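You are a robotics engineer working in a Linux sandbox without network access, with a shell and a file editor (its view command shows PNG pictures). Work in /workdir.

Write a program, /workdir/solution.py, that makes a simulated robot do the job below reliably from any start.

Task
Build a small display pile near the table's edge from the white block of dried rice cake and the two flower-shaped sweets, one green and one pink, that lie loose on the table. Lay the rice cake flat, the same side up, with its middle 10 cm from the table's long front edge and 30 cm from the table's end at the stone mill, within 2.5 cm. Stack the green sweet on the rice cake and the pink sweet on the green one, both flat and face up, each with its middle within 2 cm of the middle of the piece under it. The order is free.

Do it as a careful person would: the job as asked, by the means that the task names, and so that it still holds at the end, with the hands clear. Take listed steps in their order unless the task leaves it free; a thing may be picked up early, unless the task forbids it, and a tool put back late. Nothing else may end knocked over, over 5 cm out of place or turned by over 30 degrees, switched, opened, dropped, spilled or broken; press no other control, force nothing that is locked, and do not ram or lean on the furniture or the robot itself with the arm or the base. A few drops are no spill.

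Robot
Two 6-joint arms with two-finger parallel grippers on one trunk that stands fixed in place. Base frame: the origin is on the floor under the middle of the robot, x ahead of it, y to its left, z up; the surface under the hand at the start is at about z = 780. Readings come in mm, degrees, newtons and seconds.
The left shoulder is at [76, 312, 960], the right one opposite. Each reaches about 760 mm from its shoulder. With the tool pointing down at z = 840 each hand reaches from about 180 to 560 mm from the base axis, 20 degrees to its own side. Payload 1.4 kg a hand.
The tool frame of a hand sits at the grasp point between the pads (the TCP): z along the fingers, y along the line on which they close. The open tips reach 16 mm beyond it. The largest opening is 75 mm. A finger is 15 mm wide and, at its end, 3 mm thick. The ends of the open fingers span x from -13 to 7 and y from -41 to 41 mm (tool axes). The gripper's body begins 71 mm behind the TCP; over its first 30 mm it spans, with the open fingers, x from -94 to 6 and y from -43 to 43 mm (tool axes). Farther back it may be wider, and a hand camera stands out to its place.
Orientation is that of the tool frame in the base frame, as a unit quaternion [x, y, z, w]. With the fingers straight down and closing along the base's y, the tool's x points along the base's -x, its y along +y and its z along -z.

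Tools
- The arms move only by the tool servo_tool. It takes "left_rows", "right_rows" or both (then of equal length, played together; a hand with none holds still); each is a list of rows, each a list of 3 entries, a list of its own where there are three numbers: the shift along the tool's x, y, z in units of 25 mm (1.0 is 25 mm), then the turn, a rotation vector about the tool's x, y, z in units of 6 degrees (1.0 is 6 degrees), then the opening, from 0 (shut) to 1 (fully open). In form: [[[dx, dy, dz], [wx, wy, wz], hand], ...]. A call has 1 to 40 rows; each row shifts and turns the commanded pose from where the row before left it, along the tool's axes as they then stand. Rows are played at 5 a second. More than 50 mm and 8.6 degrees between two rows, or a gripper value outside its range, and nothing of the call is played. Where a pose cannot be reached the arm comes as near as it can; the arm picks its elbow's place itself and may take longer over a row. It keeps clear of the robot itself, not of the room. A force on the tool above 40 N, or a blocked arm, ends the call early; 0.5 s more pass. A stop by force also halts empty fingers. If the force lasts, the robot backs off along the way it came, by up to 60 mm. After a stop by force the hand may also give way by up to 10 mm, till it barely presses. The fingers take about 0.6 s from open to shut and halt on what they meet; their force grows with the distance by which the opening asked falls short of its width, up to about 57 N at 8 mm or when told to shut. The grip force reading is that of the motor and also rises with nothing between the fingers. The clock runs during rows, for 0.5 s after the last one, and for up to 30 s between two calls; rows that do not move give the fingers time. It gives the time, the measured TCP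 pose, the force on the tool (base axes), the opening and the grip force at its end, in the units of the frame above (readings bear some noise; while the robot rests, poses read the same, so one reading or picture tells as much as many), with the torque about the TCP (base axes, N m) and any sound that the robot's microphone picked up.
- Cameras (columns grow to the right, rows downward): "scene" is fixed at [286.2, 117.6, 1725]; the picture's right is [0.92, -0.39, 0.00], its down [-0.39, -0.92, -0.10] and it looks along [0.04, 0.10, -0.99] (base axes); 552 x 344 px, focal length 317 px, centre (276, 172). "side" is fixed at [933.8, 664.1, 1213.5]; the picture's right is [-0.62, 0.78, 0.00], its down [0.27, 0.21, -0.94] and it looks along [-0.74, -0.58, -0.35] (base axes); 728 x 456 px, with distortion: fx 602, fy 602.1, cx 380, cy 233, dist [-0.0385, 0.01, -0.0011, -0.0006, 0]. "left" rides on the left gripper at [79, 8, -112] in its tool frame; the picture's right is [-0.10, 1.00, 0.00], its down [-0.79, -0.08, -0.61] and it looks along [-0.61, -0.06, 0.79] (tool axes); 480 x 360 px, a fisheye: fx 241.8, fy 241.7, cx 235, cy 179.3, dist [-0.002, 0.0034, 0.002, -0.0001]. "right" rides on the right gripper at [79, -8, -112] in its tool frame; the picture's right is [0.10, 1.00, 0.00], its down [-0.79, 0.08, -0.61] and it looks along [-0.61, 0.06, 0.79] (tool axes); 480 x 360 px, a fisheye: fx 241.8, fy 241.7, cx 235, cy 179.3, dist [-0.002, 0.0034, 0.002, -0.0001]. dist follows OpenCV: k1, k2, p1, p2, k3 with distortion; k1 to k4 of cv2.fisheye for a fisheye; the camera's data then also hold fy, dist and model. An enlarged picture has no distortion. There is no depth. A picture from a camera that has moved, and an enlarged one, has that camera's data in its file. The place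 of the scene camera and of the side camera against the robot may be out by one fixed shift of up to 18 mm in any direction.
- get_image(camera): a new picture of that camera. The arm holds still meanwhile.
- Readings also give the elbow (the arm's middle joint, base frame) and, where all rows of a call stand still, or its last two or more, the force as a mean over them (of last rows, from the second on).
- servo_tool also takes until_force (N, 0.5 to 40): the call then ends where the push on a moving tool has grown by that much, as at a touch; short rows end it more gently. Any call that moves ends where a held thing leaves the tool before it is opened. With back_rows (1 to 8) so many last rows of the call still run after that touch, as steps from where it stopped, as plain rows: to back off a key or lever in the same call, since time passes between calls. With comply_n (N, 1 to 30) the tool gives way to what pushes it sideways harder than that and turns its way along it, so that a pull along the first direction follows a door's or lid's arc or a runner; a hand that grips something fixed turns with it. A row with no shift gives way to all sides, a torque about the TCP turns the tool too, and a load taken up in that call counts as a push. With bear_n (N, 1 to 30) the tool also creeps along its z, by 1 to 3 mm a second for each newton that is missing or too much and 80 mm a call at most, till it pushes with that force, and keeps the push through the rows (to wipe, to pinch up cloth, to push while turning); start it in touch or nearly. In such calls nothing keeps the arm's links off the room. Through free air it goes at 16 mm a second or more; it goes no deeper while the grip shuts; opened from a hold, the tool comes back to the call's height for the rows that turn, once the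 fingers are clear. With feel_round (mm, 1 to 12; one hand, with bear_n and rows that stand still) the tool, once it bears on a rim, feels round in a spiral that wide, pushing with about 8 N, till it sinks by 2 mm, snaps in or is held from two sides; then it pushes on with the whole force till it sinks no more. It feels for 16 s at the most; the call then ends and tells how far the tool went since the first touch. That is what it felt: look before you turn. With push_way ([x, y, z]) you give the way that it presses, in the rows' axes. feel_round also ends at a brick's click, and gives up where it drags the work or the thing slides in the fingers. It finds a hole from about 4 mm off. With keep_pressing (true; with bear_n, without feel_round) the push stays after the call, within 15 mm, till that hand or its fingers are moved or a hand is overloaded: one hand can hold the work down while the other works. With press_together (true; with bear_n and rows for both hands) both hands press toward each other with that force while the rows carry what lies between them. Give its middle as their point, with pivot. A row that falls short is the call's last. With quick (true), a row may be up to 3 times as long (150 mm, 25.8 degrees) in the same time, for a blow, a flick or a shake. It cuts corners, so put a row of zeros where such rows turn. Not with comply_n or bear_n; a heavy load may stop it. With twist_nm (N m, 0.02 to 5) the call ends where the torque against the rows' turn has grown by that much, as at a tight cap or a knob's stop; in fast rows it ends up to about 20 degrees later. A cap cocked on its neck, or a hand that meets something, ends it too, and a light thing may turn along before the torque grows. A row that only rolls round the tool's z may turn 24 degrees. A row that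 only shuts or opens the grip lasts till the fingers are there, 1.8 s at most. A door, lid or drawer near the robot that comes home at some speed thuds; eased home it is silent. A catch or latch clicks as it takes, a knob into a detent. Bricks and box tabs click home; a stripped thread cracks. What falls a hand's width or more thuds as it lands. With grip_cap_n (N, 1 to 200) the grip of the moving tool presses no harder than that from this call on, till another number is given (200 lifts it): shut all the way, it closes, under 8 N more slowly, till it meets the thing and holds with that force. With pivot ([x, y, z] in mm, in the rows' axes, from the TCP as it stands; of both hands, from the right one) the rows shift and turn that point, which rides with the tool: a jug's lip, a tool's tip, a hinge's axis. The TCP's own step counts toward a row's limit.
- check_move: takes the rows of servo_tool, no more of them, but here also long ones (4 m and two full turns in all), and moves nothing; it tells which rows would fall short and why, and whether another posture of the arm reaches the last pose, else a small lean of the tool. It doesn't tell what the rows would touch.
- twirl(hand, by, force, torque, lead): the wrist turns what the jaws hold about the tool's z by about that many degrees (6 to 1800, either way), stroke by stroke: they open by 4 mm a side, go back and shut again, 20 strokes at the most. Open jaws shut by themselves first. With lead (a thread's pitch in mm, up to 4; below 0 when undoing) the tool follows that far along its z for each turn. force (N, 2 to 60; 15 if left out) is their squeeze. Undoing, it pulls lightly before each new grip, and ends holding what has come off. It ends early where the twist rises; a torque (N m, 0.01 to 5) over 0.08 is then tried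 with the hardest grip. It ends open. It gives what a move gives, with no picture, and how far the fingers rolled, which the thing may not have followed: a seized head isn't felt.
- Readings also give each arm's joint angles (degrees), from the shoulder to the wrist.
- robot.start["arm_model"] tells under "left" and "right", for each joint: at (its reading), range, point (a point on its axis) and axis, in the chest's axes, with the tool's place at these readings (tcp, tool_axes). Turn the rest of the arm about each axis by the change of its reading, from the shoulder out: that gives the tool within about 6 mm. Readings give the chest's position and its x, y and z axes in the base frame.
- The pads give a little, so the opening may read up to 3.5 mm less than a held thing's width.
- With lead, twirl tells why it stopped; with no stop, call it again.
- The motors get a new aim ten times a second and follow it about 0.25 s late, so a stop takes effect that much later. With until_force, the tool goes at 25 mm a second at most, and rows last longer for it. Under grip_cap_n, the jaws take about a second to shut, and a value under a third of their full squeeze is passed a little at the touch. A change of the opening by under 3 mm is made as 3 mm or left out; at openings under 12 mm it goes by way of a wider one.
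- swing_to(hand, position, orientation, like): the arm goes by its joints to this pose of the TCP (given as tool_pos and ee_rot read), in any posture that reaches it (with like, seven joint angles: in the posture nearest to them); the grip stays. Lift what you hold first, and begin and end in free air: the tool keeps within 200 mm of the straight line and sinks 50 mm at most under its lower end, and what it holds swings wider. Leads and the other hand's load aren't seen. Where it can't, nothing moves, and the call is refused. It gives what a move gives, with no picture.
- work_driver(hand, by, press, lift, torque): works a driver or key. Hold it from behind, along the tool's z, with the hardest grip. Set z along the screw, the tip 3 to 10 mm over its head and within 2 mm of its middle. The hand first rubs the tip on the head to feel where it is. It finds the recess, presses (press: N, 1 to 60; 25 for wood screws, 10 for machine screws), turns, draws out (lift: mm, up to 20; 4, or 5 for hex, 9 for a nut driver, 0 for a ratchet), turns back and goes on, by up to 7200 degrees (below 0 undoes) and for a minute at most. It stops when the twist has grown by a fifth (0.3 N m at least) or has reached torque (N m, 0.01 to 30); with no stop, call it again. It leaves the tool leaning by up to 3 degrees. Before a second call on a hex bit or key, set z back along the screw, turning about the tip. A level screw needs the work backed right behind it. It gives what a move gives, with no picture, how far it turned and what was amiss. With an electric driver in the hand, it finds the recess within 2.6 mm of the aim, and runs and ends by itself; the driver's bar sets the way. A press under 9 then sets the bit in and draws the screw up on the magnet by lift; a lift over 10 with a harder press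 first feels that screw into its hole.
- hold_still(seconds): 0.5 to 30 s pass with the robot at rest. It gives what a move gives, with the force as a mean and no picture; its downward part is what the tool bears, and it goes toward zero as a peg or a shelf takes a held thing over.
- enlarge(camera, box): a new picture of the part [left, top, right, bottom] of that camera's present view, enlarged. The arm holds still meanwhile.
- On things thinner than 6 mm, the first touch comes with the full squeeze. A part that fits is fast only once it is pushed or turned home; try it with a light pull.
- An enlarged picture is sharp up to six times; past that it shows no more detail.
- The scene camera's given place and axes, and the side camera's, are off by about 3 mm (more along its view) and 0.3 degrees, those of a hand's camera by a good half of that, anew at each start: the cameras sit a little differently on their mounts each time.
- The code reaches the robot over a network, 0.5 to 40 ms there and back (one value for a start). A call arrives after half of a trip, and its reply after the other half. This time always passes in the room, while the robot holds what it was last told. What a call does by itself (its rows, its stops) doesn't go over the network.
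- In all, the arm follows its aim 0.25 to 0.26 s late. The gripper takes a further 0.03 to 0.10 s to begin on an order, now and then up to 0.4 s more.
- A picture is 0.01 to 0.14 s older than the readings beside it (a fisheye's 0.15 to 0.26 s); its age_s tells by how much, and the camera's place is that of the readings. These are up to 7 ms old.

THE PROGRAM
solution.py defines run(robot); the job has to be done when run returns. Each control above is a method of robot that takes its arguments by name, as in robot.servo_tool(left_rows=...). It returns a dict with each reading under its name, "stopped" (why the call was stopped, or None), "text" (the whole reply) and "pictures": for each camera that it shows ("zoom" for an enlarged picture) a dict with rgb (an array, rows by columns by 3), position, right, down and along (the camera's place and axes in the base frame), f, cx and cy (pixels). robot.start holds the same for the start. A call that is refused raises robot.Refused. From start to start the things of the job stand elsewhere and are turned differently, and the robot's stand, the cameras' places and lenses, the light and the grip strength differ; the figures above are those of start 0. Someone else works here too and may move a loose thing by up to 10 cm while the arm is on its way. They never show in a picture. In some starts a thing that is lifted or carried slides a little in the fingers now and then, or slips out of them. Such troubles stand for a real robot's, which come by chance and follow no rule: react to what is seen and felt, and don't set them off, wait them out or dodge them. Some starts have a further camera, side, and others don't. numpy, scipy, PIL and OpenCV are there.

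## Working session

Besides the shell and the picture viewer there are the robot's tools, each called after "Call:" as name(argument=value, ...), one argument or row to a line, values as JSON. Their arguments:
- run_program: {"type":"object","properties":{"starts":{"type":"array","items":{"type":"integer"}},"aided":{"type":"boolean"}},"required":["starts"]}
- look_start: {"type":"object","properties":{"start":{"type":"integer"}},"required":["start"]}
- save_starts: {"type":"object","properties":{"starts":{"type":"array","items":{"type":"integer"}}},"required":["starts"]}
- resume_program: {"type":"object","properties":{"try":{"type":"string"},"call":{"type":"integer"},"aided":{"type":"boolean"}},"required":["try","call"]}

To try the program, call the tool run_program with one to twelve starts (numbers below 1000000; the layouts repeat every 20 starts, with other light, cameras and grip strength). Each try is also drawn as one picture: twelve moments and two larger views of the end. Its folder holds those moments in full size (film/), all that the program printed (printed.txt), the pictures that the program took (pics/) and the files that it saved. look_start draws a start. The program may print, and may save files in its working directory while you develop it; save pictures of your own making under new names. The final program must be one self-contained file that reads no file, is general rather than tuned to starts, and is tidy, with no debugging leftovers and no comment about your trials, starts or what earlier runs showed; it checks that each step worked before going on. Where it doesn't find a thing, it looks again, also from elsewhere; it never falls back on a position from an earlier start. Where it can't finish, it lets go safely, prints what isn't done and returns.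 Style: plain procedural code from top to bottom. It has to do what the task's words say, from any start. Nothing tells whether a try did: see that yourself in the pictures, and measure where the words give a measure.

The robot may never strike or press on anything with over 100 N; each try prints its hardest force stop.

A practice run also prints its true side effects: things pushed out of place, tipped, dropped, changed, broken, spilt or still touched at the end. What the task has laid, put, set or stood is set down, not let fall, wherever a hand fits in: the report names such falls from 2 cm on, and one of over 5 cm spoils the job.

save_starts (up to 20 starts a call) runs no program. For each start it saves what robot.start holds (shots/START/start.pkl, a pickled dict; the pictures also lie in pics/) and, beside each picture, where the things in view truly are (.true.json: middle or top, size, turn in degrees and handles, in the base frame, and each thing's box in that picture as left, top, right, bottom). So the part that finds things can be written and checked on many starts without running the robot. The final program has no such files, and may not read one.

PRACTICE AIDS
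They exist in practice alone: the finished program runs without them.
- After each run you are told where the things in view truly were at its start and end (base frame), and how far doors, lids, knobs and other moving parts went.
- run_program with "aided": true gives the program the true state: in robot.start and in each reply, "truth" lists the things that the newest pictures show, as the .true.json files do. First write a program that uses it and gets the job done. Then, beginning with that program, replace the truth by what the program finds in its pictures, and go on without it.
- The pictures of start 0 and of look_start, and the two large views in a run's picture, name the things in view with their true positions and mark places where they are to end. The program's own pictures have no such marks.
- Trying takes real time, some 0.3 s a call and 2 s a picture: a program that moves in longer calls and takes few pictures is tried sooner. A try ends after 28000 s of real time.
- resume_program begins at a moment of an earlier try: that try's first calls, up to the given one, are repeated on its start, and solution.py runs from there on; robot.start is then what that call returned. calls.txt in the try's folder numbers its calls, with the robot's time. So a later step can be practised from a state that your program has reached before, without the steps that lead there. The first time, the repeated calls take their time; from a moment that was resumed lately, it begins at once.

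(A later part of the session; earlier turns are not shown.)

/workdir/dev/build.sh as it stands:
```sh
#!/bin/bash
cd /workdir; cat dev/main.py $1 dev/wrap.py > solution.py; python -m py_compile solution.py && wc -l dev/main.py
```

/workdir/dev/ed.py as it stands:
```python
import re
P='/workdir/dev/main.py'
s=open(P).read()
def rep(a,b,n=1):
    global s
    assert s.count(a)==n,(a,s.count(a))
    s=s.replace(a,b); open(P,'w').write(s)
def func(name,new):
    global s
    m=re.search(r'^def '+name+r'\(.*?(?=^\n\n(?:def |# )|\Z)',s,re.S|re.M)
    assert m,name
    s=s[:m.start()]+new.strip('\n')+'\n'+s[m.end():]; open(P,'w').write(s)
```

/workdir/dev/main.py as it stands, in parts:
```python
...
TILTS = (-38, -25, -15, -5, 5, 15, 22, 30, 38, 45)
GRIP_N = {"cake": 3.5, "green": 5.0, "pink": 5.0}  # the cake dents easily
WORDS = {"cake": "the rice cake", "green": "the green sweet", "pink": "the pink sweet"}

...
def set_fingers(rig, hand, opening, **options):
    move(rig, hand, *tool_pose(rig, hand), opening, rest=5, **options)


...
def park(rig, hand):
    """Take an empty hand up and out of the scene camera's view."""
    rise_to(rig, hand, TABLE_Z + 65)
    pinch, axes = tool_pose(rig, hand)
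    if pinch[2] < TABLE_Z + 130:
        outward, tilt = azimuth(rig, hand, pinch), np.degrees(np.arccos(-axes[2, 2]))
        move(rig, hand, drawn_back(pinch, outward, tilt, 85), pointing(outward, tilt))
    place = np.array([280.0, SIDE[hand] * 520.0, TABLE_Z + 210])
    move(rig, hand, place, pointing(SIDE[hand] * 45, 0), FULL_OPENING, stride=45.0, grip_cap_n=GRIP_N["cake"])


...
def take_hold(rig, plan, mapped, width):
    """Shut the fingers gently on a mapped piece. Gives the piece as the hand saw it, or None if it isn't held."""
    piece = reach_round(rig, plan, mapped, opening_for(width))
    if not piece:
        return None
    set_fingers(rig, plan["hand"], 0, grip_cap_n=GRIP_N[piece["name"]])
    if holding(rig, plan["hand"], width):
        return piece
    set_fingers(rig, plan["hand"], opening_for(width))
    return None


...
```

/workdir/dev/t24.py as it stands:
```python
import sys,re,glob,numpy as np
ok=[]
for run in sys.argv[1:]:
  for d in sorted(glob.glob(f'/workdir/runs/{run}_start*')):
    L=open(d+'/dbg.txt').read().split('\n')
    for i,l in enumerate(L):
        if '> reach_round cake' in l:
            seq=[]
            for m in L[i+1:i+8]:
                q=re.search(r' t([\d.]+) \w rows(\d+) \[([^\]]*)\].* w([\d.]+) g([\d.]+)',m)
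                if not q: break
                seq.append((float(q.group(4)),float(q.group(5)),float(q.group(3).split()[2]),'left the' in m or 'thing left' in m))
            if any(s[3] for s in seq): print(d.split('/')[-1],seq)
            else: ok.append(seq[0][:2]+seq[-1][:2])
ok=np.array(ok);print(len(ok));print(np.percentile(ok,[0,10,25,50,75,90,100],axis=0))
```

```bash
cd /workdir/dev && python - <<'E'
from ed import *
rep('''GRIP_N = {"cake": 3.5, "green": 5.0, "pink": 5.0}  # the cake dents easily
''','''GRIP_N = {"cake": (3.5, 4.5, 5.5), "green": (5.0,), "pink": (5.0,)}  # the cake dents easily
''')
rep('''grip_cap_n=GRIP_N["cake"])''','''grip_cap_n=GRIP_N["cake"][0])''')
rep('''    set_fingers(rig, plan["hand"], 0, grip_cap_n=GRIP_N[piece["name"]])
''','''    for force in GRIP_N[piece["name"]]:  # friction may halt the fingers before the soft cake has given
        set_fingers(rig, plan["hand"], 0, grip_cap_n=force)
        if rig["read"][plan["hand"] + "_gripper_width"] < 0.89 * width:
            break
''')
E
cd /workdir; dev/build.sh
```

```text
986 dev/main.py
```

Call:
run_program(
  starts=[2000,1016,1017,1018,1031,1008],
)

```text
start 2000: the program ran to its end; ended at 143 s after 126 calls; force stops 0; side effects: none; picture: runs/036_start2000/film.png
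truly, at the start (base frame, mm): dried rice cake middle [491.0, 127.0, 787.0], turned 112.0 degrees; table front strip top [460.0, 380.0, 780.0], turned -90.0 degrees; pressed sugar sweet middle [529.0, -61.0, 786.0], turned 80.0 degrees; pressed sugar sweet middle [505.0, 36.0, 786.0], turned 40.0 degrees; teaspoon middle [615.0, 180.0, 787.0], turned -84.0 degrees; tin lid middle [680.0, -70.0, 859.0], turned -98.0 degrees; tin lid middle [680.0, -280.0, 859.0], turned -98.0 degrees; soybean tin middle [680.0, -70.0, 822.0], turned -98.0 degrees; wooden paddle middle [625.0, 382.0, 784.0], turned -86.0 degrees; soybean flour tin middle [680.0, -280.0, 822.0], turned -98.0 degrees; kitchen timer dial middle [710.0, 290.0, 828.0], turned to 0.0 degrees (shut 0.0, open 355.0); kitchen timer middle [710.0, 290.0, 797.0], turned -90.0 degrees
truly, at the end (base frame, mm): dried rice cake middle [426.0, -68.0, 787.0], turned 43.0 degrees; table front strip top [460.0, 380.0, 780.0], turned -90.0 degrees; pressed sugar sweet middle [423.0, -68.0, 801.0], turned 86.0 degrees; pressed sugar sweet middle [427.0, -71.0, 814.0], turned 26.0 degrees; wooden paddle middle [625.0, 382.0, 784.0], turned -86.0 degrees; tin lid middle [705.0, 460.0, 859.0], turned -98.0 degrees
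truly, parts that move: kitchen timer dial turns from 0 (shut) to 355 (open) degrees: 0 at the start, 0 to 0 on the way, 0 at the end; kitchen scale tare button slides from 0 (shut) to 2 (open) mm: -0 at the start, -0 to -0 on the way, -0 at the end
193 lines; The pile is built.

start 1016: the program ran to its end; ended at 764 s after 713 calls; force stops 2, the hardest at 42 N; side effects: rice cake broken; picture: runs/036_start1016/film.png
truly, at the start (base frame, mm): dried rice cake middle [403.0, 211.0, 787.0], turned 133.0 degrees; table front strip top [460.0, 330.0, 780.0], turned -90.0 degrees; pressed sugar sweet middle [472.0, 80.0, 786.0], turned 56.0 degrees; pressed sugar sweet middle [415.0, 99.0, 786.0], turned -119.0 degrees; teaspoon middle [615.0, 130.0, 787.0], turned -84.0 degrees; wooden paddle middle [625.0, 332.0, 784.0], turned -86.0 degrees; tin lid middle [680.0, -120.0, 859.0], turned -98.0 degrees; kitchen timer dial middle [710.0, 240.0, 828.0], turned to 0.0 degrees (shut 0.0, open 355.0); soybean tin middle [680.0, -120.0, 822.0], turned -98.0 degrees; kitchen timer middle [710.0, 240.0, 797.0], turned -90.0 degrees; tin lid middle [705.0, 410.0, 859.0], turned -98.0 degrees; tin lid middle [680.0, -330.0, 859.0], turned -98.0 degrees; matcha tin middle [705.0, 410.0, 822.0], turned -98.0 degrees; soybean flour tin middle [680.0, -330.0, 822.0], turned -98.0 degrees
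truly, at the end (base frame, mm): dried rice cake middle [424.0, -104.0, 784.0], turned 106.0 degrees; table front strip top [460.0, 330.0, 780.0], turned -90.0 degrees; pressed sugar sweet middle [472.0, 80.0, 786.0], turned 56.0 degrees; pressed sugar sweet middle [415.0, 99.0, 786.0], turned -119.0 degrees
truly, parts that move: kitchen timer dial turns from 0 (shut) to 355 (open) degrees: 0 at the start, 0 to 0 on the way, 0 at the end; kitchen scale tare button slides from 0 (shut) to 2 (open) mm: -0 at the start, -0 to -0 on the way, -0 at the end; induction plate heat dial turns from 210 (shut) to 0 (open) degrees: 210 at the start, 210 to 210 on the way, 210 at the end
1113 lines; Not set in its place: the pink sweet

start 1017: the program ran to its end; ended at 149 s after 124 calls; force stops 0; side effects: none; picture: runs/036_start1017/film.png
truly, at the start (base frame, mm): dried rice cake middle [257.0, 144.0, 787.0], turned -81.0 degrees; table front strip top [360.0, 280.0, 780.0], turned -90.0 degrees; pressed sugar sweet middle [419.0, -1.0, 786.0], turned 132.0 degrees; pressed sugar sweet middle [277.0, 58.0, 786.0], turned -104.0 degrees; tin lid middle [580.0, -170.0, 859.0], turned -98.0 degrees; soybean tin middle [580.0, -170.0, 822.0], turned -98.0 degrees; teaspoon middle [515.0, 80.0, 787.0], turned -84.0 degrees; wooden paddle middle [525.0, 282.0, 784.0], turned -86.0 degrees; kitchen timer dial middle [610.0, 190.0, 828.0], turned to 0.0 degrees (shut 0.0, open 355.0); kitchen timer middle [610.0, 190.0, 797.0], turned -90.0 degrees; tin lid middle [580.0, -380.0, 859.0], turned -98.0 degrees; tin lid middle [605.0, 360.0, 859.0], turned -98.0 degrees; soybean flour tin middle [580.0, -380.0, 822.0], turned -98.0 degrees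; matcha tin middle [605.0, 360.0, 822.0], turned -98.0 degrees; induction plate heat dial middle [689.0, 40.0, 817.0], turned to 210.0 degrees (shut 210.0, open 0.0)
truly, at the end (base frame, mm): dried rice cake middle [316.0, -165.0, 787.0], turned -78.0 degrees; table front strip top [360.0, 280.0, 780.0], turned -90.0 degrees; pressed sugar sweet middle [317.0, -164.0, 801.0], turned 120.0 degrees; pressed sugar sweet middle [319.0, -164.0, 814.0], turned -134.0 degrees; tin lid middle [580.0, -380.0, 859.0], turned -98.0 degrees; kitchen scale tare button middle [582.0, 461.0, 799.0], slid to -0.0 (shut 0.0, open 2.0); soybean flour tin middle [580.0, -380.0, 822.0], turned -98.0 degrees; wooden paddle middle [525.0, 282.0, 784.0], turned -86.0 degrees; kitchen scale middle [665.0, 520.0, 789.0], turned -87.0 degrees
truly, parts that move: kitchen timer dial turns from 0 (shut) to 355 (open) degrees: 0 at the start, 0 to 0 on the way, 0 at the end; induction plate heat dial turns from 210 (shut) to 0 (open) degrees: 210 at the start, 210 to 210 on the way, 210 at the end; kitchen scale tare button slides from 0 (shut) to 2 (open) mm: -0 at the start, -0 to -0 on the way, -0 at the end
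186 lines; The pile is built.

start 1018: the program ran to its end; ended at 224 s after 189 calls; force stops 0; side effects: none; picture: runs/036_start1018/film.png
truly, at the start (base frame, mm): dried rice cake middle [386.0, 186.0, 787.0], turned -26.0 degrees; table front strip top [410.0, 330.0, 780.0], turned -90.0 degrees; pressed sugar sweet middle [426.0, 95.0, 786.0], turned 137.0 degrees; pressed sugar sweet middle [301.0, 87.0, 786.0], turned -114.0 degrees; wooden paddle middle [575.0, 332.0, 784.0], turned -86.0 degrees; teaspoon middle [565.0, 130.0, 787.0], turned -84.0 degrees; kitchen timer dial middle [660.0, 240.0, 828.0], turned to 0.0 degrees (shut 0.0, open 355.0); kitchen timer middle [660.0, 240.0, 797.0], turned -90.0 degrees; tin lid middle [655.0, 410.0, 859.0], turned -98.0 degrees; matcha tin middle [655.0, 410.0, 822.0], turned -98.0 degrees; tin lid middle [630.0, -120.0, 859.0], turned -98.0 degrees; kitchen scale tare button middle [632.0, 510.0, 799.0], slid to -0.0 (shut 0.0, open 2.0); induction plate heat dial middle [739.0, 90.0, 817.0], turned to 210.0 degrees (shut 210.0, open 0.0); soybean tin middle [630.0, -120.0, 822.0], turned -98.0 degrees
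truly, at the end (base frame, mm): dried rice cake middle [368.0, -109.0, 787.0], turned -144.0 degrees; table front strip top [410.0, 330.0, 780.0], turned -90.0 degrees; pressed sugar sweet middle [370.0, -112.0, 801.0], turned 127.0 degrees; pressed sugar sweet middle [367.0, -116.0, 814.0], turned -166.0 degrees; kitchen scale tare button middle [632.0, 510.0, 799.0], slid to -0.0 (shut 0.0, open 2.0); tin lid middle [630.0, -330.0, 859.0], turned -98.0 degrees; wooden paddle middle [575.0, 332.0, 784.0], turned -86.0 degrees; matcha tin middle [655.0, 410.0, 822.0], turned -98.0 degrees; soybean flour tin middle [630.0, -330.0, 822.0], turned -98.0 degrees
truly, parts that move: kitchen timer dial turns from 0 (shut) to 355 (open) degrees: 0 at the start, 0 to 0 on the way, 0 at the end; kitchen scale tare button slides from 0 (shut) to 2 (open) mm: -0 at the start, -0 to -0 on the way, -0 at the end; induction plate heat dial turns from 210 (shut) to 0 (open) degrees: 210 at the start, 210 to 210 on the way, 210 at the end
278 lines; The pile is built.

start 1031: the program ran to its end; ended at 146 s after 124 calls; force stops 0; side effects: none; picture: runs/036_start1031/film.png
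truly, at the start (base frame, mm): dried rice cake middle [325.0, 133.0, 787.0], turned 91.0 degrees; table front strip top [360.0, 380.0, 780.0], turned -90.0 degrees; pressed sugar sweet middle [375.0, 51.0, 786.0], turned -82.0 degrees; pressed sugar sweet middle [248.0, 38.0, 786.0], turned 133.0 degrees; teaspoon middle [515.0, 180.0, 787.0], turned -84.0 degrees; tin lid middle [580.0, -70.0, 859.0], turned -98.0 degrees; soybean tin middle [580.0, -70.0, 822.0], turned -98.0 degrees; wooden paddle middle [525.0, 382.0, 784.0], turned -86.0 degrees; kitchen timer dial middle [610.0, 290.0, 828.0], turned to 0.0 degrees (shut 0.0, open 355.0); tin lid middle [580.0, -280.0, 859.0], turned -98.0 degrees; kitchen timer middle [610.0, 290.0, 797.0], turned -90.0 degrees; soybean flour tin middle [580.0, -280.0, 822.0], turned -98.0 degrees; induction plate heat dial middle [689.0, 140.0, 817.0], turned to 210.0 degrees (shut 210.0, open 0.0)
truly, at the end (base frame, mm): dried rice cake middle [319.0, -70.0, 787.0], turned 37.0 degrees; table front strip top [360.0, 380.0, 780.0], turned -90.0 degrees; pressed sugar sweet middle [318.0, -70.0, 801.0], turned -124.0 degrees; pressed sugar sweet middle [315.0, -67.0, 814.0], turned 126.0 degrees; tin lid middle [605.0, 460.0, 859.0], turned -98.0 degrees; kitchen scale tare button middle [582.0, 560.0, 799.0], slid to -0.0 (shut 0.0, open 2.0); wooden paddle middle [525.0, 382.0, 784.0], turned -86.0 degrees; matcha tin middle [605.0, 460.0, 822.0], turned -98.0 degrees; tin lid middle [580.0, -280.0, 859.0], turned -98.0 degrees; soybean flour tin middle [580.0, -280.0, 822.0], turned -98.0 degrees; kitchen timer dial middle [610.0, 290.0, 828.0], turned to 0.0 degrees (shut 0.0, open 355.0)
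truly, parts that move: kitchen timer dial turns from 0 (shut) to 355 (open) degrees: 0 at the start, 0 to 0 on the way, 0 at the end; induction plate heat dial turns from 210 (shut) to 0 (open) degrees: 210 at the start, 210 to 210 on the way, 210 at the end; kitchen scale tare button slides from 0 (shut) to 2 (open) mm: -0 at the start, -0 to -0 on the way, -0 at the end
186 lines; The pile is built.

start 1008: the program ran to its end; ended at 208 s after 171 calls; force stops 0; side effects: none; picture: runs/036_start1008/film.png
truly, at the start (base frame, mm): dried rice cake middle [293.0, 203.0, 787.0], turned -71.0 degrees; table front strip top [360.0, 380.0, 780.0], turned -90.0 degrees; pressed sugar sweet middle [427.0, 69.0, 786.0], turned 169.0 degrees; pressed sugar sweet middle [279.0, 2.0, 786.0], turned -119.0 degrees; teaspoon middle [515.0, 180.0, 787.0], turned -84.0 degrees; tin lid middle [580.0, -70.0, 859.0], turned -98.0 degrees; soybean tin middle [580.0, -70.0, 822.0], turned -98.0 degrees; wooden paddle middle [525.0, 382.0, 784.0], turned -86.0 degrees; kitchen timer dial middle [610.0, 290.0, 828.0], turned to 0.0 degrees (shut 0.0, open 355.0); kitchen timer middle [610.0, 290.0, 797.0], turned -90.0 degrees; tin lid middle [580.0, -280.0, 859.0], turned -98.0 degrees; soybean flour tin middle [580.0, -280.0, 822.0], turned -98.0 degrees; induction plate heat dial middle [689.0, 140.0, 817.0], turned to 210.0 degrees (shut 210.0, open 0.0)
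truly, at the end (base frame, mm): dried rice cake middle [318.0, -64.0, 787.0], turned -143.0 degrees; table front strip top [360.0, 380.0, 780.0], turned -90.0 degrees; pressed sugar sweet middle [316.0, -62.0, 801.0], turned 127.0 degrees; pressed sugar sweet middle [320.0, -61.0, 814.0], turned -162.0 degrees; tin lid middle [605.0, 460.0, 859.0], turned -98.0 degrees; kitchen scale tare button middle [582.0, 560.0, 799.0], slid to -0.0 (shut 0.0, open 2.0); wooden paddle middle [525.0, 382.0, 784.0], turned -86.0 degrees; matcha tin middle [605.0, 460.0, 822.0], turned -98.0 degrees; tin lid middle [580.0, -280.0, 859.0], turned -98.0 degrees; soybean flour tin middle [580.0, -280.0, 822.0], turned -98.0 degrees
truly, parts that move: kitchen timer dial turns from 0 (shut) to 355 (open) degrees: 0 at the start, 0 to 0 on the way, 0 at the end; induction plate heat dial turns from 210 (shut) to 0 (open) degrees: 210 at the start, 210 to 210 on the way, 210 at the end; kitchen scale tare button slides from 0 (shut) to 2 (open) mm: -0 at the start, -0 to -0 on the way, -0 at the end
256 lines; The pile is built.
```

```bash
cd /workdir; python dev/score.py 036; python dev/t24.py 036; for d in runs/036*; do echo $d $(grep -A4 "> reach_round cake" $d/dbg.txt | grep -o -E "rows[0-9]+|w[0-9.]+ g[0-9.]+|^--" | tr '\n' ' '); done
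```

```text
1008 cake:l15 cake:l15 green:l15!R! green:r15 pink:r15 None 
1016 EBH cake:l30!R! cake:r30!R! cake:r30!R! cake:l22!R! cake:l30!R! cake:r38 cake:r15!R! cake:r22!R! cake:r15!R! cake:r5!R! cake:r22!R! cake:r15:l22!R! cake:l38:l22!R! cake:r5:l22!R! cake:l30:l22!R! cake:l22:l22!R! cake:r22:l22 cake:r22:r22!R! cake:r15:r15!R! cake:l38:l22!R! cake:l30:l22!R! cake:r5:r5!R! cake:r22:l22!R! cake:l30:l22!R! {'stopped in row 4 (right hand): the force on the to', 'stopped in row 9 (left hand): the force on the too'}
1017 cake:r15 green:r15 pink:r15 None 
1018 EBH cake:l22 cake:l22 green:l22 pink:r15 None 
1031 cake:l15 green:r15 pink:l15 None 
2000 cake:l22 green:r22 pink:l22 None 
9
[[50.2   2.6  48.2   2.2 ]
 [50.36  2.76 48.84  2.92]
 [51.3   2.9  50.2   3.4 ]
 [51.5   3.4  51.3   3.9 ]
 [53.5   3.6  51.5   4.4 ]
 [54.32  3.74 51.72  6.4 ]
 [57.6   4.3  52.6   6.4 ]]
runs/036_start1008 rows6 w57.6 g2.6 rows6 w51.5 g3.5 rows3 w51.7 g3.8 rows2 w51.5 g3.4 -- rows6 w51.3 g3.4 rows3 w51.3 g4.1 rows2 w51.3 g3.5 rows2 w51.3 g4.2
runs/036_start1016 rows6 w50.2 g4.3 rows3 w50.2 g4.3 rows2 w50.2 g4.3 rows18 w50.2 g3.9 -- rows6 w52.6 g3.2 rows2 w52.6 g3.2 rows2 w52.6 g2.6 rows4 w52.6 g2.2
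runs/036_start1017 rows6 w51.3 g3.6 rows3 w51.3 g3.4 rows2 w51.3 g3.4 rows17 w51.3 g3.4
runs/036_start1018 rows6 w53.5 g2.9 rows6 w48.2 g6.2 rows3 w48.2 g6.2 rows2 w48.2 g6.2 -- rows6 w51.5 g3.4 rows2 w51.5 g3.3 rows2 w51.5 g3.2 rows2 w51.5 g3.4
runs/036_start1031 rows6 w53.5 g2.8 rows6 w49.0 g6.1 rows3 w49.0 g6.3 rows2 w49.0 g6.3
runs/036_start2000 rows6 w50.4 g3.6 rows3 w50.4 g4.5 rows2 w50.4 g4.4 rows12 w50.4 g4.4
```

```bash
cd /workdir && ls runs | tail -10 && wc -l dev/main.py && grep -n "" runs/036_start1016/dbg.txt | head -150 | cut -c1-220
```

```text
035_start2008
035_start2009
035_start2012
035_start2013
036_start1008
036_start1016
036_start1017
036_start1018
036_start1031
036_start2000
986 dev/main.py
1:#1 t2.4 l rows9 [ 278.9  519.5 1002.5] F[-4.0, -4.4, -2.5] w75.0 g0.1 j[-45, 18, 0, 78, 83, 90, 0]  
2:#2 t5.1 r rows11 [ 279.6 -519.3 1001.8] F[0.7, 1.6, 1.2] w75.0 g0.0 j[-45, 18, 0, 78, 83, 90, 0]  
3:#3 get_image {'camera': 'scene'} 
4:#4 enlarge {'camera': 'scene', 'box': [272, 89, 336, 153]} 
5:  > find_in cake [393.8 212.9 780. ] up[-0.  -0.1] yaw134 s0.72 c0.06 d0
6:#5 enlarge {'camera': 'scene', 'box': [277, 128, 341, 192]} 
7:  > find_in pink [406.4 102.5 780. ] up[-0. -0.] yaw26 s0.92 c0.02 d1
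8:#6 enlarge {'camera': 'scene', 'box': [299, 136, 363, 200]} 
9:  > find_in green [462.4  81.9 780. ] up[-0. -0.] yaw56 s0.88 c0.04 d1
10:#7 t10.8 r rows16 [ 380.4 -199.7  984.2] F[0.6, 0.2, 0.2] w21.0 g0.0 j[16, 24, 0, 75, 81, 90, 6]  
11:#8 get_image {'camera': 'right'} 
12:#9 enlarge {'camera': 'right', 'box': [385, 117, 475, 207]} 
13:  > find_in cake [433.6 227.5 795.6] up[-3.8 -4.4] yaw130 s0.76 c0.05 d0
14:#10 enlarge {'camera': 'right', 'box': [349, 107, 438, 197]} 
15:  > find_in pink [438.3 112.9 794.8] up[-3.3 -3.6] yaw23 s0.87 c0.04 d1
16:#11 enlarge {'camera': 'right', 'box': [326, 129, 415, 218]} 
17:  > find_in green [493.2  90.  796.5] up[-3.  -3.4] yaw54 s0.87 c0.02 d1
18:#12 t14.9 r rows8 [ 361.5 -150.4  977.9] F[3.7, 1.8, 1.3] w0.0 g0.0 j[23, 24, 0, 76, 80, 90, 23]  
19:#13 get_image {'camera': 'right'} 
20:#14 enlarge {'camera': 'right', 'box': [381, 93, 480, 191]} 
21:  > find_in cake [428.2 228.7 799.4] up[-3.6 -4.6] yaw130 s0.80 c0.04 d0
22:#15 enlarge {'camera': 'right', 'box': [337, 89, 435, 187]} 
23:  > find_in pink [434.4 116.1 796. ] up[-3.1 -4.1] yaw23 s0.87 c0.04 d1
24:#16 enlarge {'camera': 'right', 'box': [316, 117, 412, 213]} 
25:  > find_in green [489.8  93.3 796.8] up[-2.9 -3.9] yaw54 s0.88 c0.02 d1
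26:#17 t19.2 r rows9 [ 369.5 -249.2  980.8] F[6.3, 1.9, 1.0] w0.0 g0.1 j[11, 19, 0, 82, 79, 90, -9]  
27:#18 get_image {'camera': 'right'} 
28:#19 enlarge {'camera': 'right', 'box': [377, 161, 460, 244]} 
29:  > find_in cake [437.4 225.1 793.6] up[-4.  -3.8] yaw130 s0.76 c0.04 d0
30:#20 enlarge {'camera': 'right', 'box': [348, 150, 430, 231]} 
31:  > find_in pink [442.1 108.  794.4] up[-3.6 -3.4] yaw23 s0.87 c0.04 d1
32:#21 enlarge {'camera': 'right', 'box': [324, 166, 405, 248]} 
33:  > find_in green [497.   85.  796.5] up[-3.1 -3.2] yaw53 s0.88 c0.02 d1
34:#22 t23.9 r rows9 [ 398.6 -222.8  985.2] F[-4.3, -1.0, -1.8] w0.0 g0.1 j[12, 26, 0, 72, 82, 90, 12]  
35:#23 get_image {'camera': 'right'} 
36:#24 enlarge {'camera': 'right', 'box': [390, 80, 480, 170]} 
37:  > find_in cake [434.7 227.8 793. ] up[-3.9 -4.1] yaw131 s0.74 c0.05 d0
38:#25 enlarge {'camera': 'right', 'box': [379, 74, 467, 163]} 
39:  > find_in pink [440.2 111.4 793.8] up[-3.4 -3.3] yaw23 s0.88 c0.04 d1
40:#26 enlarge {'camera': 'right', 'box': [359, 100, 447, 189]} 
41:  > find_in green [495.9  90.3 794. ] up[-3.1 -3.3] yaw54 s0.88 c0.02 d1
42:#27 t28.4 r rows9 [ 279.2 -518.9 1001.5] F[-2.7, 4.0, -3.1] w75.0 g0.0 j[-45, 18, 0, 78, 83, 91, 0]  
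43:  > end_by_hand -416.68191200663273
44:  > find_goal [ 411.3 -113.9  780. ]
45:  > next_step [cake, [ 411.3 -113.9  780. ], None]
46:#28 check_move {'left_rows': [[[3.5788850590758363, -4.51933686285543, 1.5396517807437582], [1.3197672089889598, -2.2515611050687916, 4.838094437285165], 1.0], [[1.3373824737704723, -5.572827806475634, 1.6608280796672
47:  > plan_carry {'yaw': 43.5, 'tilt': 30.0, 'place_tilt': 30.0, 'approach': 30.0, 'cost': 5.7, 'hand': 'left', 'place_yaw': -49.7, 'lift': 37.3}
48:#29 t31.5 l rows11 [313.1 233.8 924.4] F[1.1, 0.4, 1.6] w75.0 g0.1 j[14, -19, 0, 135, 34, 89, 0]  
49:#30 t34.0 l rows10 [355.5 176.8 868.8] F[-2.8, 3.1, 0.3] w75.0 g0.0 j[30, 10, 0, 120, 40, 119, 71]  
50:#31 enlarge {'camera': 'left', 'box': [136, 13, 333, 210]} 
51:  > find_in cake [364.2 160.8 781.9] up[-5.8  0.7] yaw134 s0.81 c0.03 d0
52:  > reach_round None
53:  > carry False
54:#32 t37.6 l rows11 [309.  200.  949.4] F[0.3, -1.7, -1.8] w75.0 g0.1 j[22, -18, 0, 129, 40, 91, 1]  
55:#33 t40.5 l rows12 [ 279.6  518.5 1006.3] F[-2.9, -4.0, -1.3] w75.0 g0.0 j[-45, 18, 0, 78, 84, 89, -1]  
56:#34 get_image {'camera': 'scene'} 
57:#35 enlarge {'camera': 'scene', 'box': [271, 89, 335, 153]} 
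58:  > find_in None
59:#36 enlarge {'camera': 'scene', 'box': [255, 104, 319, 168]} 
60:  > find_in cake [350.2 171.2 780. ] up[-0.  -0.1] yaw135 s0.79 c0.02 d0
61:#37 enlarge {'camera': 'scene', 'box': [277, 128, 341, 192]} 
62:  > find_in pink [406.4 102.5 780. ] up[-0. -0.] yaw26 s0.92 c0.02 d1
63:#38 enlarge {'camera': 'scene', 'box': [299, 136, 363, 200]} 
64:  > find_in green [462.4  81.9 780. ] up[-0. -0.] yaw56 s0.88 c0.04 d1
65:  > next_step [cake, [ 411.3 -113.9  780. ], None]
66:#39 check_move {'right_rows': [[[5.578749518193842, 6.106857167775214, 0.9448467440936003], [-1.5291770521038452, -1.2193486019342994, -5.585311867414469], 1.0], [[1.479420990080386, 8.02514764563546, 1.64839462024147
67:  > plan_carry {'yaw': 44.8, 'tilt': 30.0, 'place_tilt': 30.0, 'approach': 30.0, 'cost': 3.9, 'hand': 'right', 'place_yaw': 14.0, 'lift': 36.3}
68:#40 t47.1 r rows17 [304.7  97.9 930.5] F[-2.6, -4.7, -1.2] w75.0 g0.0 j[58, 26, 0, 87, 37, 90, 0]  
69:#41 t48.3 r rows3 [313.  133.5 870.5] F[1.7, 1.4, 0.2] w75.0 g0.1 j[61, 38, 0, 82, 32, 98, 14]  
70:#42 enlarge {'camera': 'right', 'box': [135, 14, 330, 209]} 
71:  > find_in cake [350.  196.9 796.6] up[-1.2 -6.5] yaw132 s0.83 c0.06 d0
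72:#43 t50.9 r rows6 [335.9 179.9 857.3] F[-4.7, -9.0, -0.2] w75.0 g0.2 j[61, 45, 0, 74, 26, 98, 18]  
73:#44 enlarge {'camera': 'right', 'box': [162, 37, 306, 182]} 
74:  > find_in cake [351.8 202.8 789.1] up[-4.2 -7. ] yaw131 s0.77 c0.07 d0
75:#45 t52.6 r rows5 [345.2 195.7 824.8] F[-4.4, -9.9, 1.2] w75.0 g0.0 j[62, 51, 0, 73, 20, 101, 18]  
76:#46 enlarge {'camera': 'right', 'box': [151, 47, 317, 213]} 
77:  > find_in cake [352.1 201.  788.5] up[-4.2 -7.1] yaw130 s0.71 c0.11 d0
78:#47 t54.3 r rows5 [349.2 200.6 822.5] F[-2.8, -2.3, 3.8] w75.0 g0.0 j[62, 51, 0, 73, 18, 101, 19]  
79:#48 enlarge {'camera': 'right', 'box': [143, 40, 317, 214]} 
80:  > find_in cake [353.7 201.9 787.2] up[-4.1 -7.2] yaw132 s0.61 c0.13 d0
81:#49 t56.1 r rows5 [351.6 201.2 819.9] F[-3.2, -3.7, 7.1] w75.0 g0.0 j[62, 52, 0, 73, 16, 101, 17]  
82:#50 enlarge {'camera': 'right', 'box': [144, 40, 319, 216]} 
83:  > find_in cake [356.2 202.3 785.6] up[-4.  -7.2] yaw132 s0.59 c0.14 d0
84:#51 t57.8 r rows5 [351.8 201.4 817.3] F[-1.6, 0.9, 10.2] w75.0 g0.0 j[62, 52, 0, 74, 16, 100, 16]  
85:#52 enlarge {'camera': 'right', 'box': [142, 44, 316, 218]} 
86:  > find_in cake [356.8 202.6 783.4] up[-3.8 -7.2] yaw132 s0.52 c0.17 d0
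87:#53 t59.5 r rows5 [352.8 202.  814.6] F[-7.6, -7.6, 12.1] w75.0 g0.1 j[61, 53, 0, 72, 17, 100, 16]  
88:#54 enlarge {'camera': 'right', 'box': [142, 44, 316, 218]} 
89:  > find_in None
90:  > reach_round None
91:  > carry False
92:#55 t60.9 r rows3 [348.4 189.2 810.8] F[-3.1, -4.7, 2.3] w75.0 g0.0 j[60, 53, 0, 70, 23, 98, 16]  
93:#56 t62.2 r rows4 [318.5 135.3 880.5] F[1.8, 4.0, 0.2] w75.0 g0.0 j[59, 35, 0, 84, 28, 90, 1]  
94:#57 t66.1 r rows17 [ 285.7 -520.6 1003.1] F[-0.5, 1.0, -0.9] w75.0 g0.0 j[-44, 20, 0, 76, 84, 90, 0]  
95:#58 get_image {'camera': 'scene'} 
96:#59 enlarge {'camera': 'scene', 'box': [255, 104, 319, 168]} 
97:  > find_in cake [354.3 170.7 780. ] up[-0. -0.] yaw134 s0.71 c0.02 d0
98:#60 enlarge {'camera': 'scene', 'box': [277, 128, 341, 192]} 
99:  > find_in pink [406.4 102.5 780. ] up[-0. -0.] yaw26 s0.92 c0.02 d1
100:#61 enlarge {'camera': 'scene', 'box': [299, 136, 363, 200]} 
101:  > find_in green [462.4  81.9 780. ] up[-0. -0.] yaw56 s0.88 c0.04 d1
102:  > next_step [cake, [ 411.3 -113.9  780. ], None]
103:#62 check_move {'right_rows': [[[5.5320508486301865, 6.15314728783676, 1.0554339617310455], [-1.48174855958704, -1.1805759655766306, -5.527272740449543], 1.0], [[1.4751447041183061, 8.022604263066047, 1.7437080963751
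104:  > plan_carry {'yaw': 44.1, 'tilt': 30.0, 'place_tilt': 30.0, 'approach': 30.0, 'cost': 6.9, 'hand': 'right', 'place_yaw': 14.0, 'lift': 36.3}
105:#63 t72.6 r rows17 [312.9  96.5 926.3] F[-2.5, -3.8, -0.5] w75.0 g0.1 j[57, 27, 0, 86, 37, 89, 0]  
106:#64 t73.7 r rows3 [315.6 133.8 870.8] F[-3.3, -7.8, -0.5] w75.0 g0.1 j[61, 38, 0, 81, 32, 98, 14]  
107:#65 enlarge {'camera': 'right', 'box': [135, 14, 329, 208]} 
108:  > find_in cake [353.2 196.8 793.2] up[-1.4 -6.5] yaw132 s0.81 c0.06 d0
109:#66 t76.4 r rows6 [339.  178.5 852.1] F[-2.2, -4.1, -0.2] w75.0 g0.1 j[61, 46, 0, 74, 26, 98, 18]  
110:#67 enlarge {'camera': 'right', 'box': [163, 40, 308, 185]} 
111:  > find_in cake [374.2 210.5 775.3] up[ -7.1 -11.9] yaw132 s0.73 c0.07 d0
112:#68 t78.3 r rows6 [364.3 205.1 815.9] F[0.2, -1.5, 2.2] w75.0 g0.1 j[60, 51, 0, 78, 7, 99, 17]  
113:#69 enlarge {'camera': 'right', 'box': [143, 36, 309, 203]} 
114:  > find_in cake [371.1 220.2 781.4] up[ -7.  -11.8] yaw131 s0.64 c0.11 d0
115:#70 t79.5 r rows2 [364.7 206.9 812.6] F[-3.0, -5.7, 0.4] w75.0 g0.1 j[61, 53, 0, 75, 10, 100, 17]  
116:#71 enlarge {'camera': 'right', 'box': [157, 52, 323, 218]} 
117:  > find_in cake [367.8 220.8 781.3] up[ -6.8 -11.6] yaw132 s0.63 c0.11 d0
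118:#72 t80.7 r rows2 [362.6 208.1 813.2] F[-1.1, -3.3, 1.1] w75.0 g0.1 j[61, 53, 0, 75, 11, 101, 17]  
119:#73 enlarge {'camera': 'right', 'box': [157, 50, 324, 217]} 
120:  > find_in cake [367.1 220.9 781.3] up[ -6.7 -11.5] yaw132 s0.66 c0.10 d0
121:#74 t82.2 r rows4 [361.7 208.9 812.1] F[-3.8, -8.8, 6.0] w74.9 g0.1 j[61, 53, 0, 74, 11, 101, 17]  
122:#75 enlarge {'camera': 'right', 'box': [156, 52, 323, 219]} 
123:  > find_in cake [366.  221.4 780. ] up[ -6.7 -11.4] yaw132 s0.66 c0.10 d0
124:#76 t83.8 r rows4 [361.4 209.8 810.9] F[-4.4, -13.2, 11.7] w74.6 g0.0 j[61, 54, 0, 73, 12, 100, 17]  
125:#77 enlarge {'camera': 'right', 'box': [156, 51, 324, 219]} 
126:  > find_in cake [364.4 221.  779. ] up[ -6.6 -11.4] yaw132 s0.67 c0.09 d0
127:#78 t85.4 r rows4 [361.1 211.  810.3] F[-3.7, -12.1, 17.5] w74.4 g0.2 j[61, 54, 0, 72, 12, 100, 17]  
128:#79 enlarge {'camera': 'right', 'box': [155, 48, 325, 218]} 
129:  > find_in cake [363.9 221.6 777.9] up[ -6.6 -11.4] yaw132 s0.69 c0.10 d0
130:#80 t87.0 r rows4 [360.4 211.4 809.1] F[-4.7, -15.8, 23.0] w74.2 g0.1 j[61, 54, 0, 73, 12, 101, 17]  
131:#81 enlarge {'camera': 'right', 'box': [155, 49, 325, 218]} 
132:  > find_in cake [362.9 223.1 777. ] up[ -6.6 -11.3] yaw132 s0.67 c0.09 d0
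133:#82 t88.3 r rows3 [360.4 211.4 809.4] F[-2.9, -11.6, 21.9] w74.2 g0.1 j[61, 54, 0, 73, 12, 101, 17]  
134:#83 t89.4 r rows3 [360.3 211.3 809.6] F[-3.0, -11.2, 19.9] w74.2 g0.0 j[61, 54, 0, 73, 11, 101, 17]  
135:#84 t90.6 r rows3 [360.3 211.4 809.9] F[-1.8, -9.1, 20.0] w74.2 g0.0 j[61, 54, 0, 73, 11, 101, 17]  
136:#85 t91.7 r rows3 [360.2 211.1 810.2] F[-2.6, -9.7, 18.3] w74.2 g0.1 j[61, 53, 0, 74, 10, 101, 17]  
137:  > ease_off None
138:  > reach_round None
139:  > carry False
140:#86 t93.0 r rows4 [357.9 213.1 813.9] F[0.7, -2.1, 1.2] w75.0 g0.0 j[62, 53, 0, 74, 11, 100, 18]  
141:#87 t94.5 r rows5 [310.7 151.3 887.2] F[1.6, 4.2, -1.1] w75.0 g0.0 j[60, 30, 0, 97, 10, 89, 1]  
142:#88 t98.4 r rows17 [ 284.  -519.6 1003. ] F[-2.7, 2.0, -2.7] w75.0 g0.1 j[-44, 20, 0, 76, 84, 90, 0]  
143:#89 get_image {'camera': 'scene'} 
144:#90 enlarge {'camera': 'scene', 'box': [257, 104, 321, 168]} 
145:  > find_in cake [340.5 177.1 780. ] up[ 0. -0.] yaw141 s0.71 c0.05 d0
146:#91 enlarge {'camera': 'scene', 'box': [277, 128, 341, 192]} 
147:  > find_in pink [406.4 102.5 780. ] up[-0. -0.] yaw26 s0.92 c0.02 d1
148:#92 enlarge {'camera': 'scene', 'box': [299, 136, 363, 200]} 
149:  > find_in green [462.4  81.9 780. ] up[-0. -0.] yaw56 s0.88 c0.04 d1
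150:  > next_step [cake, [ 411.3 -113.9  780. ], None]
```

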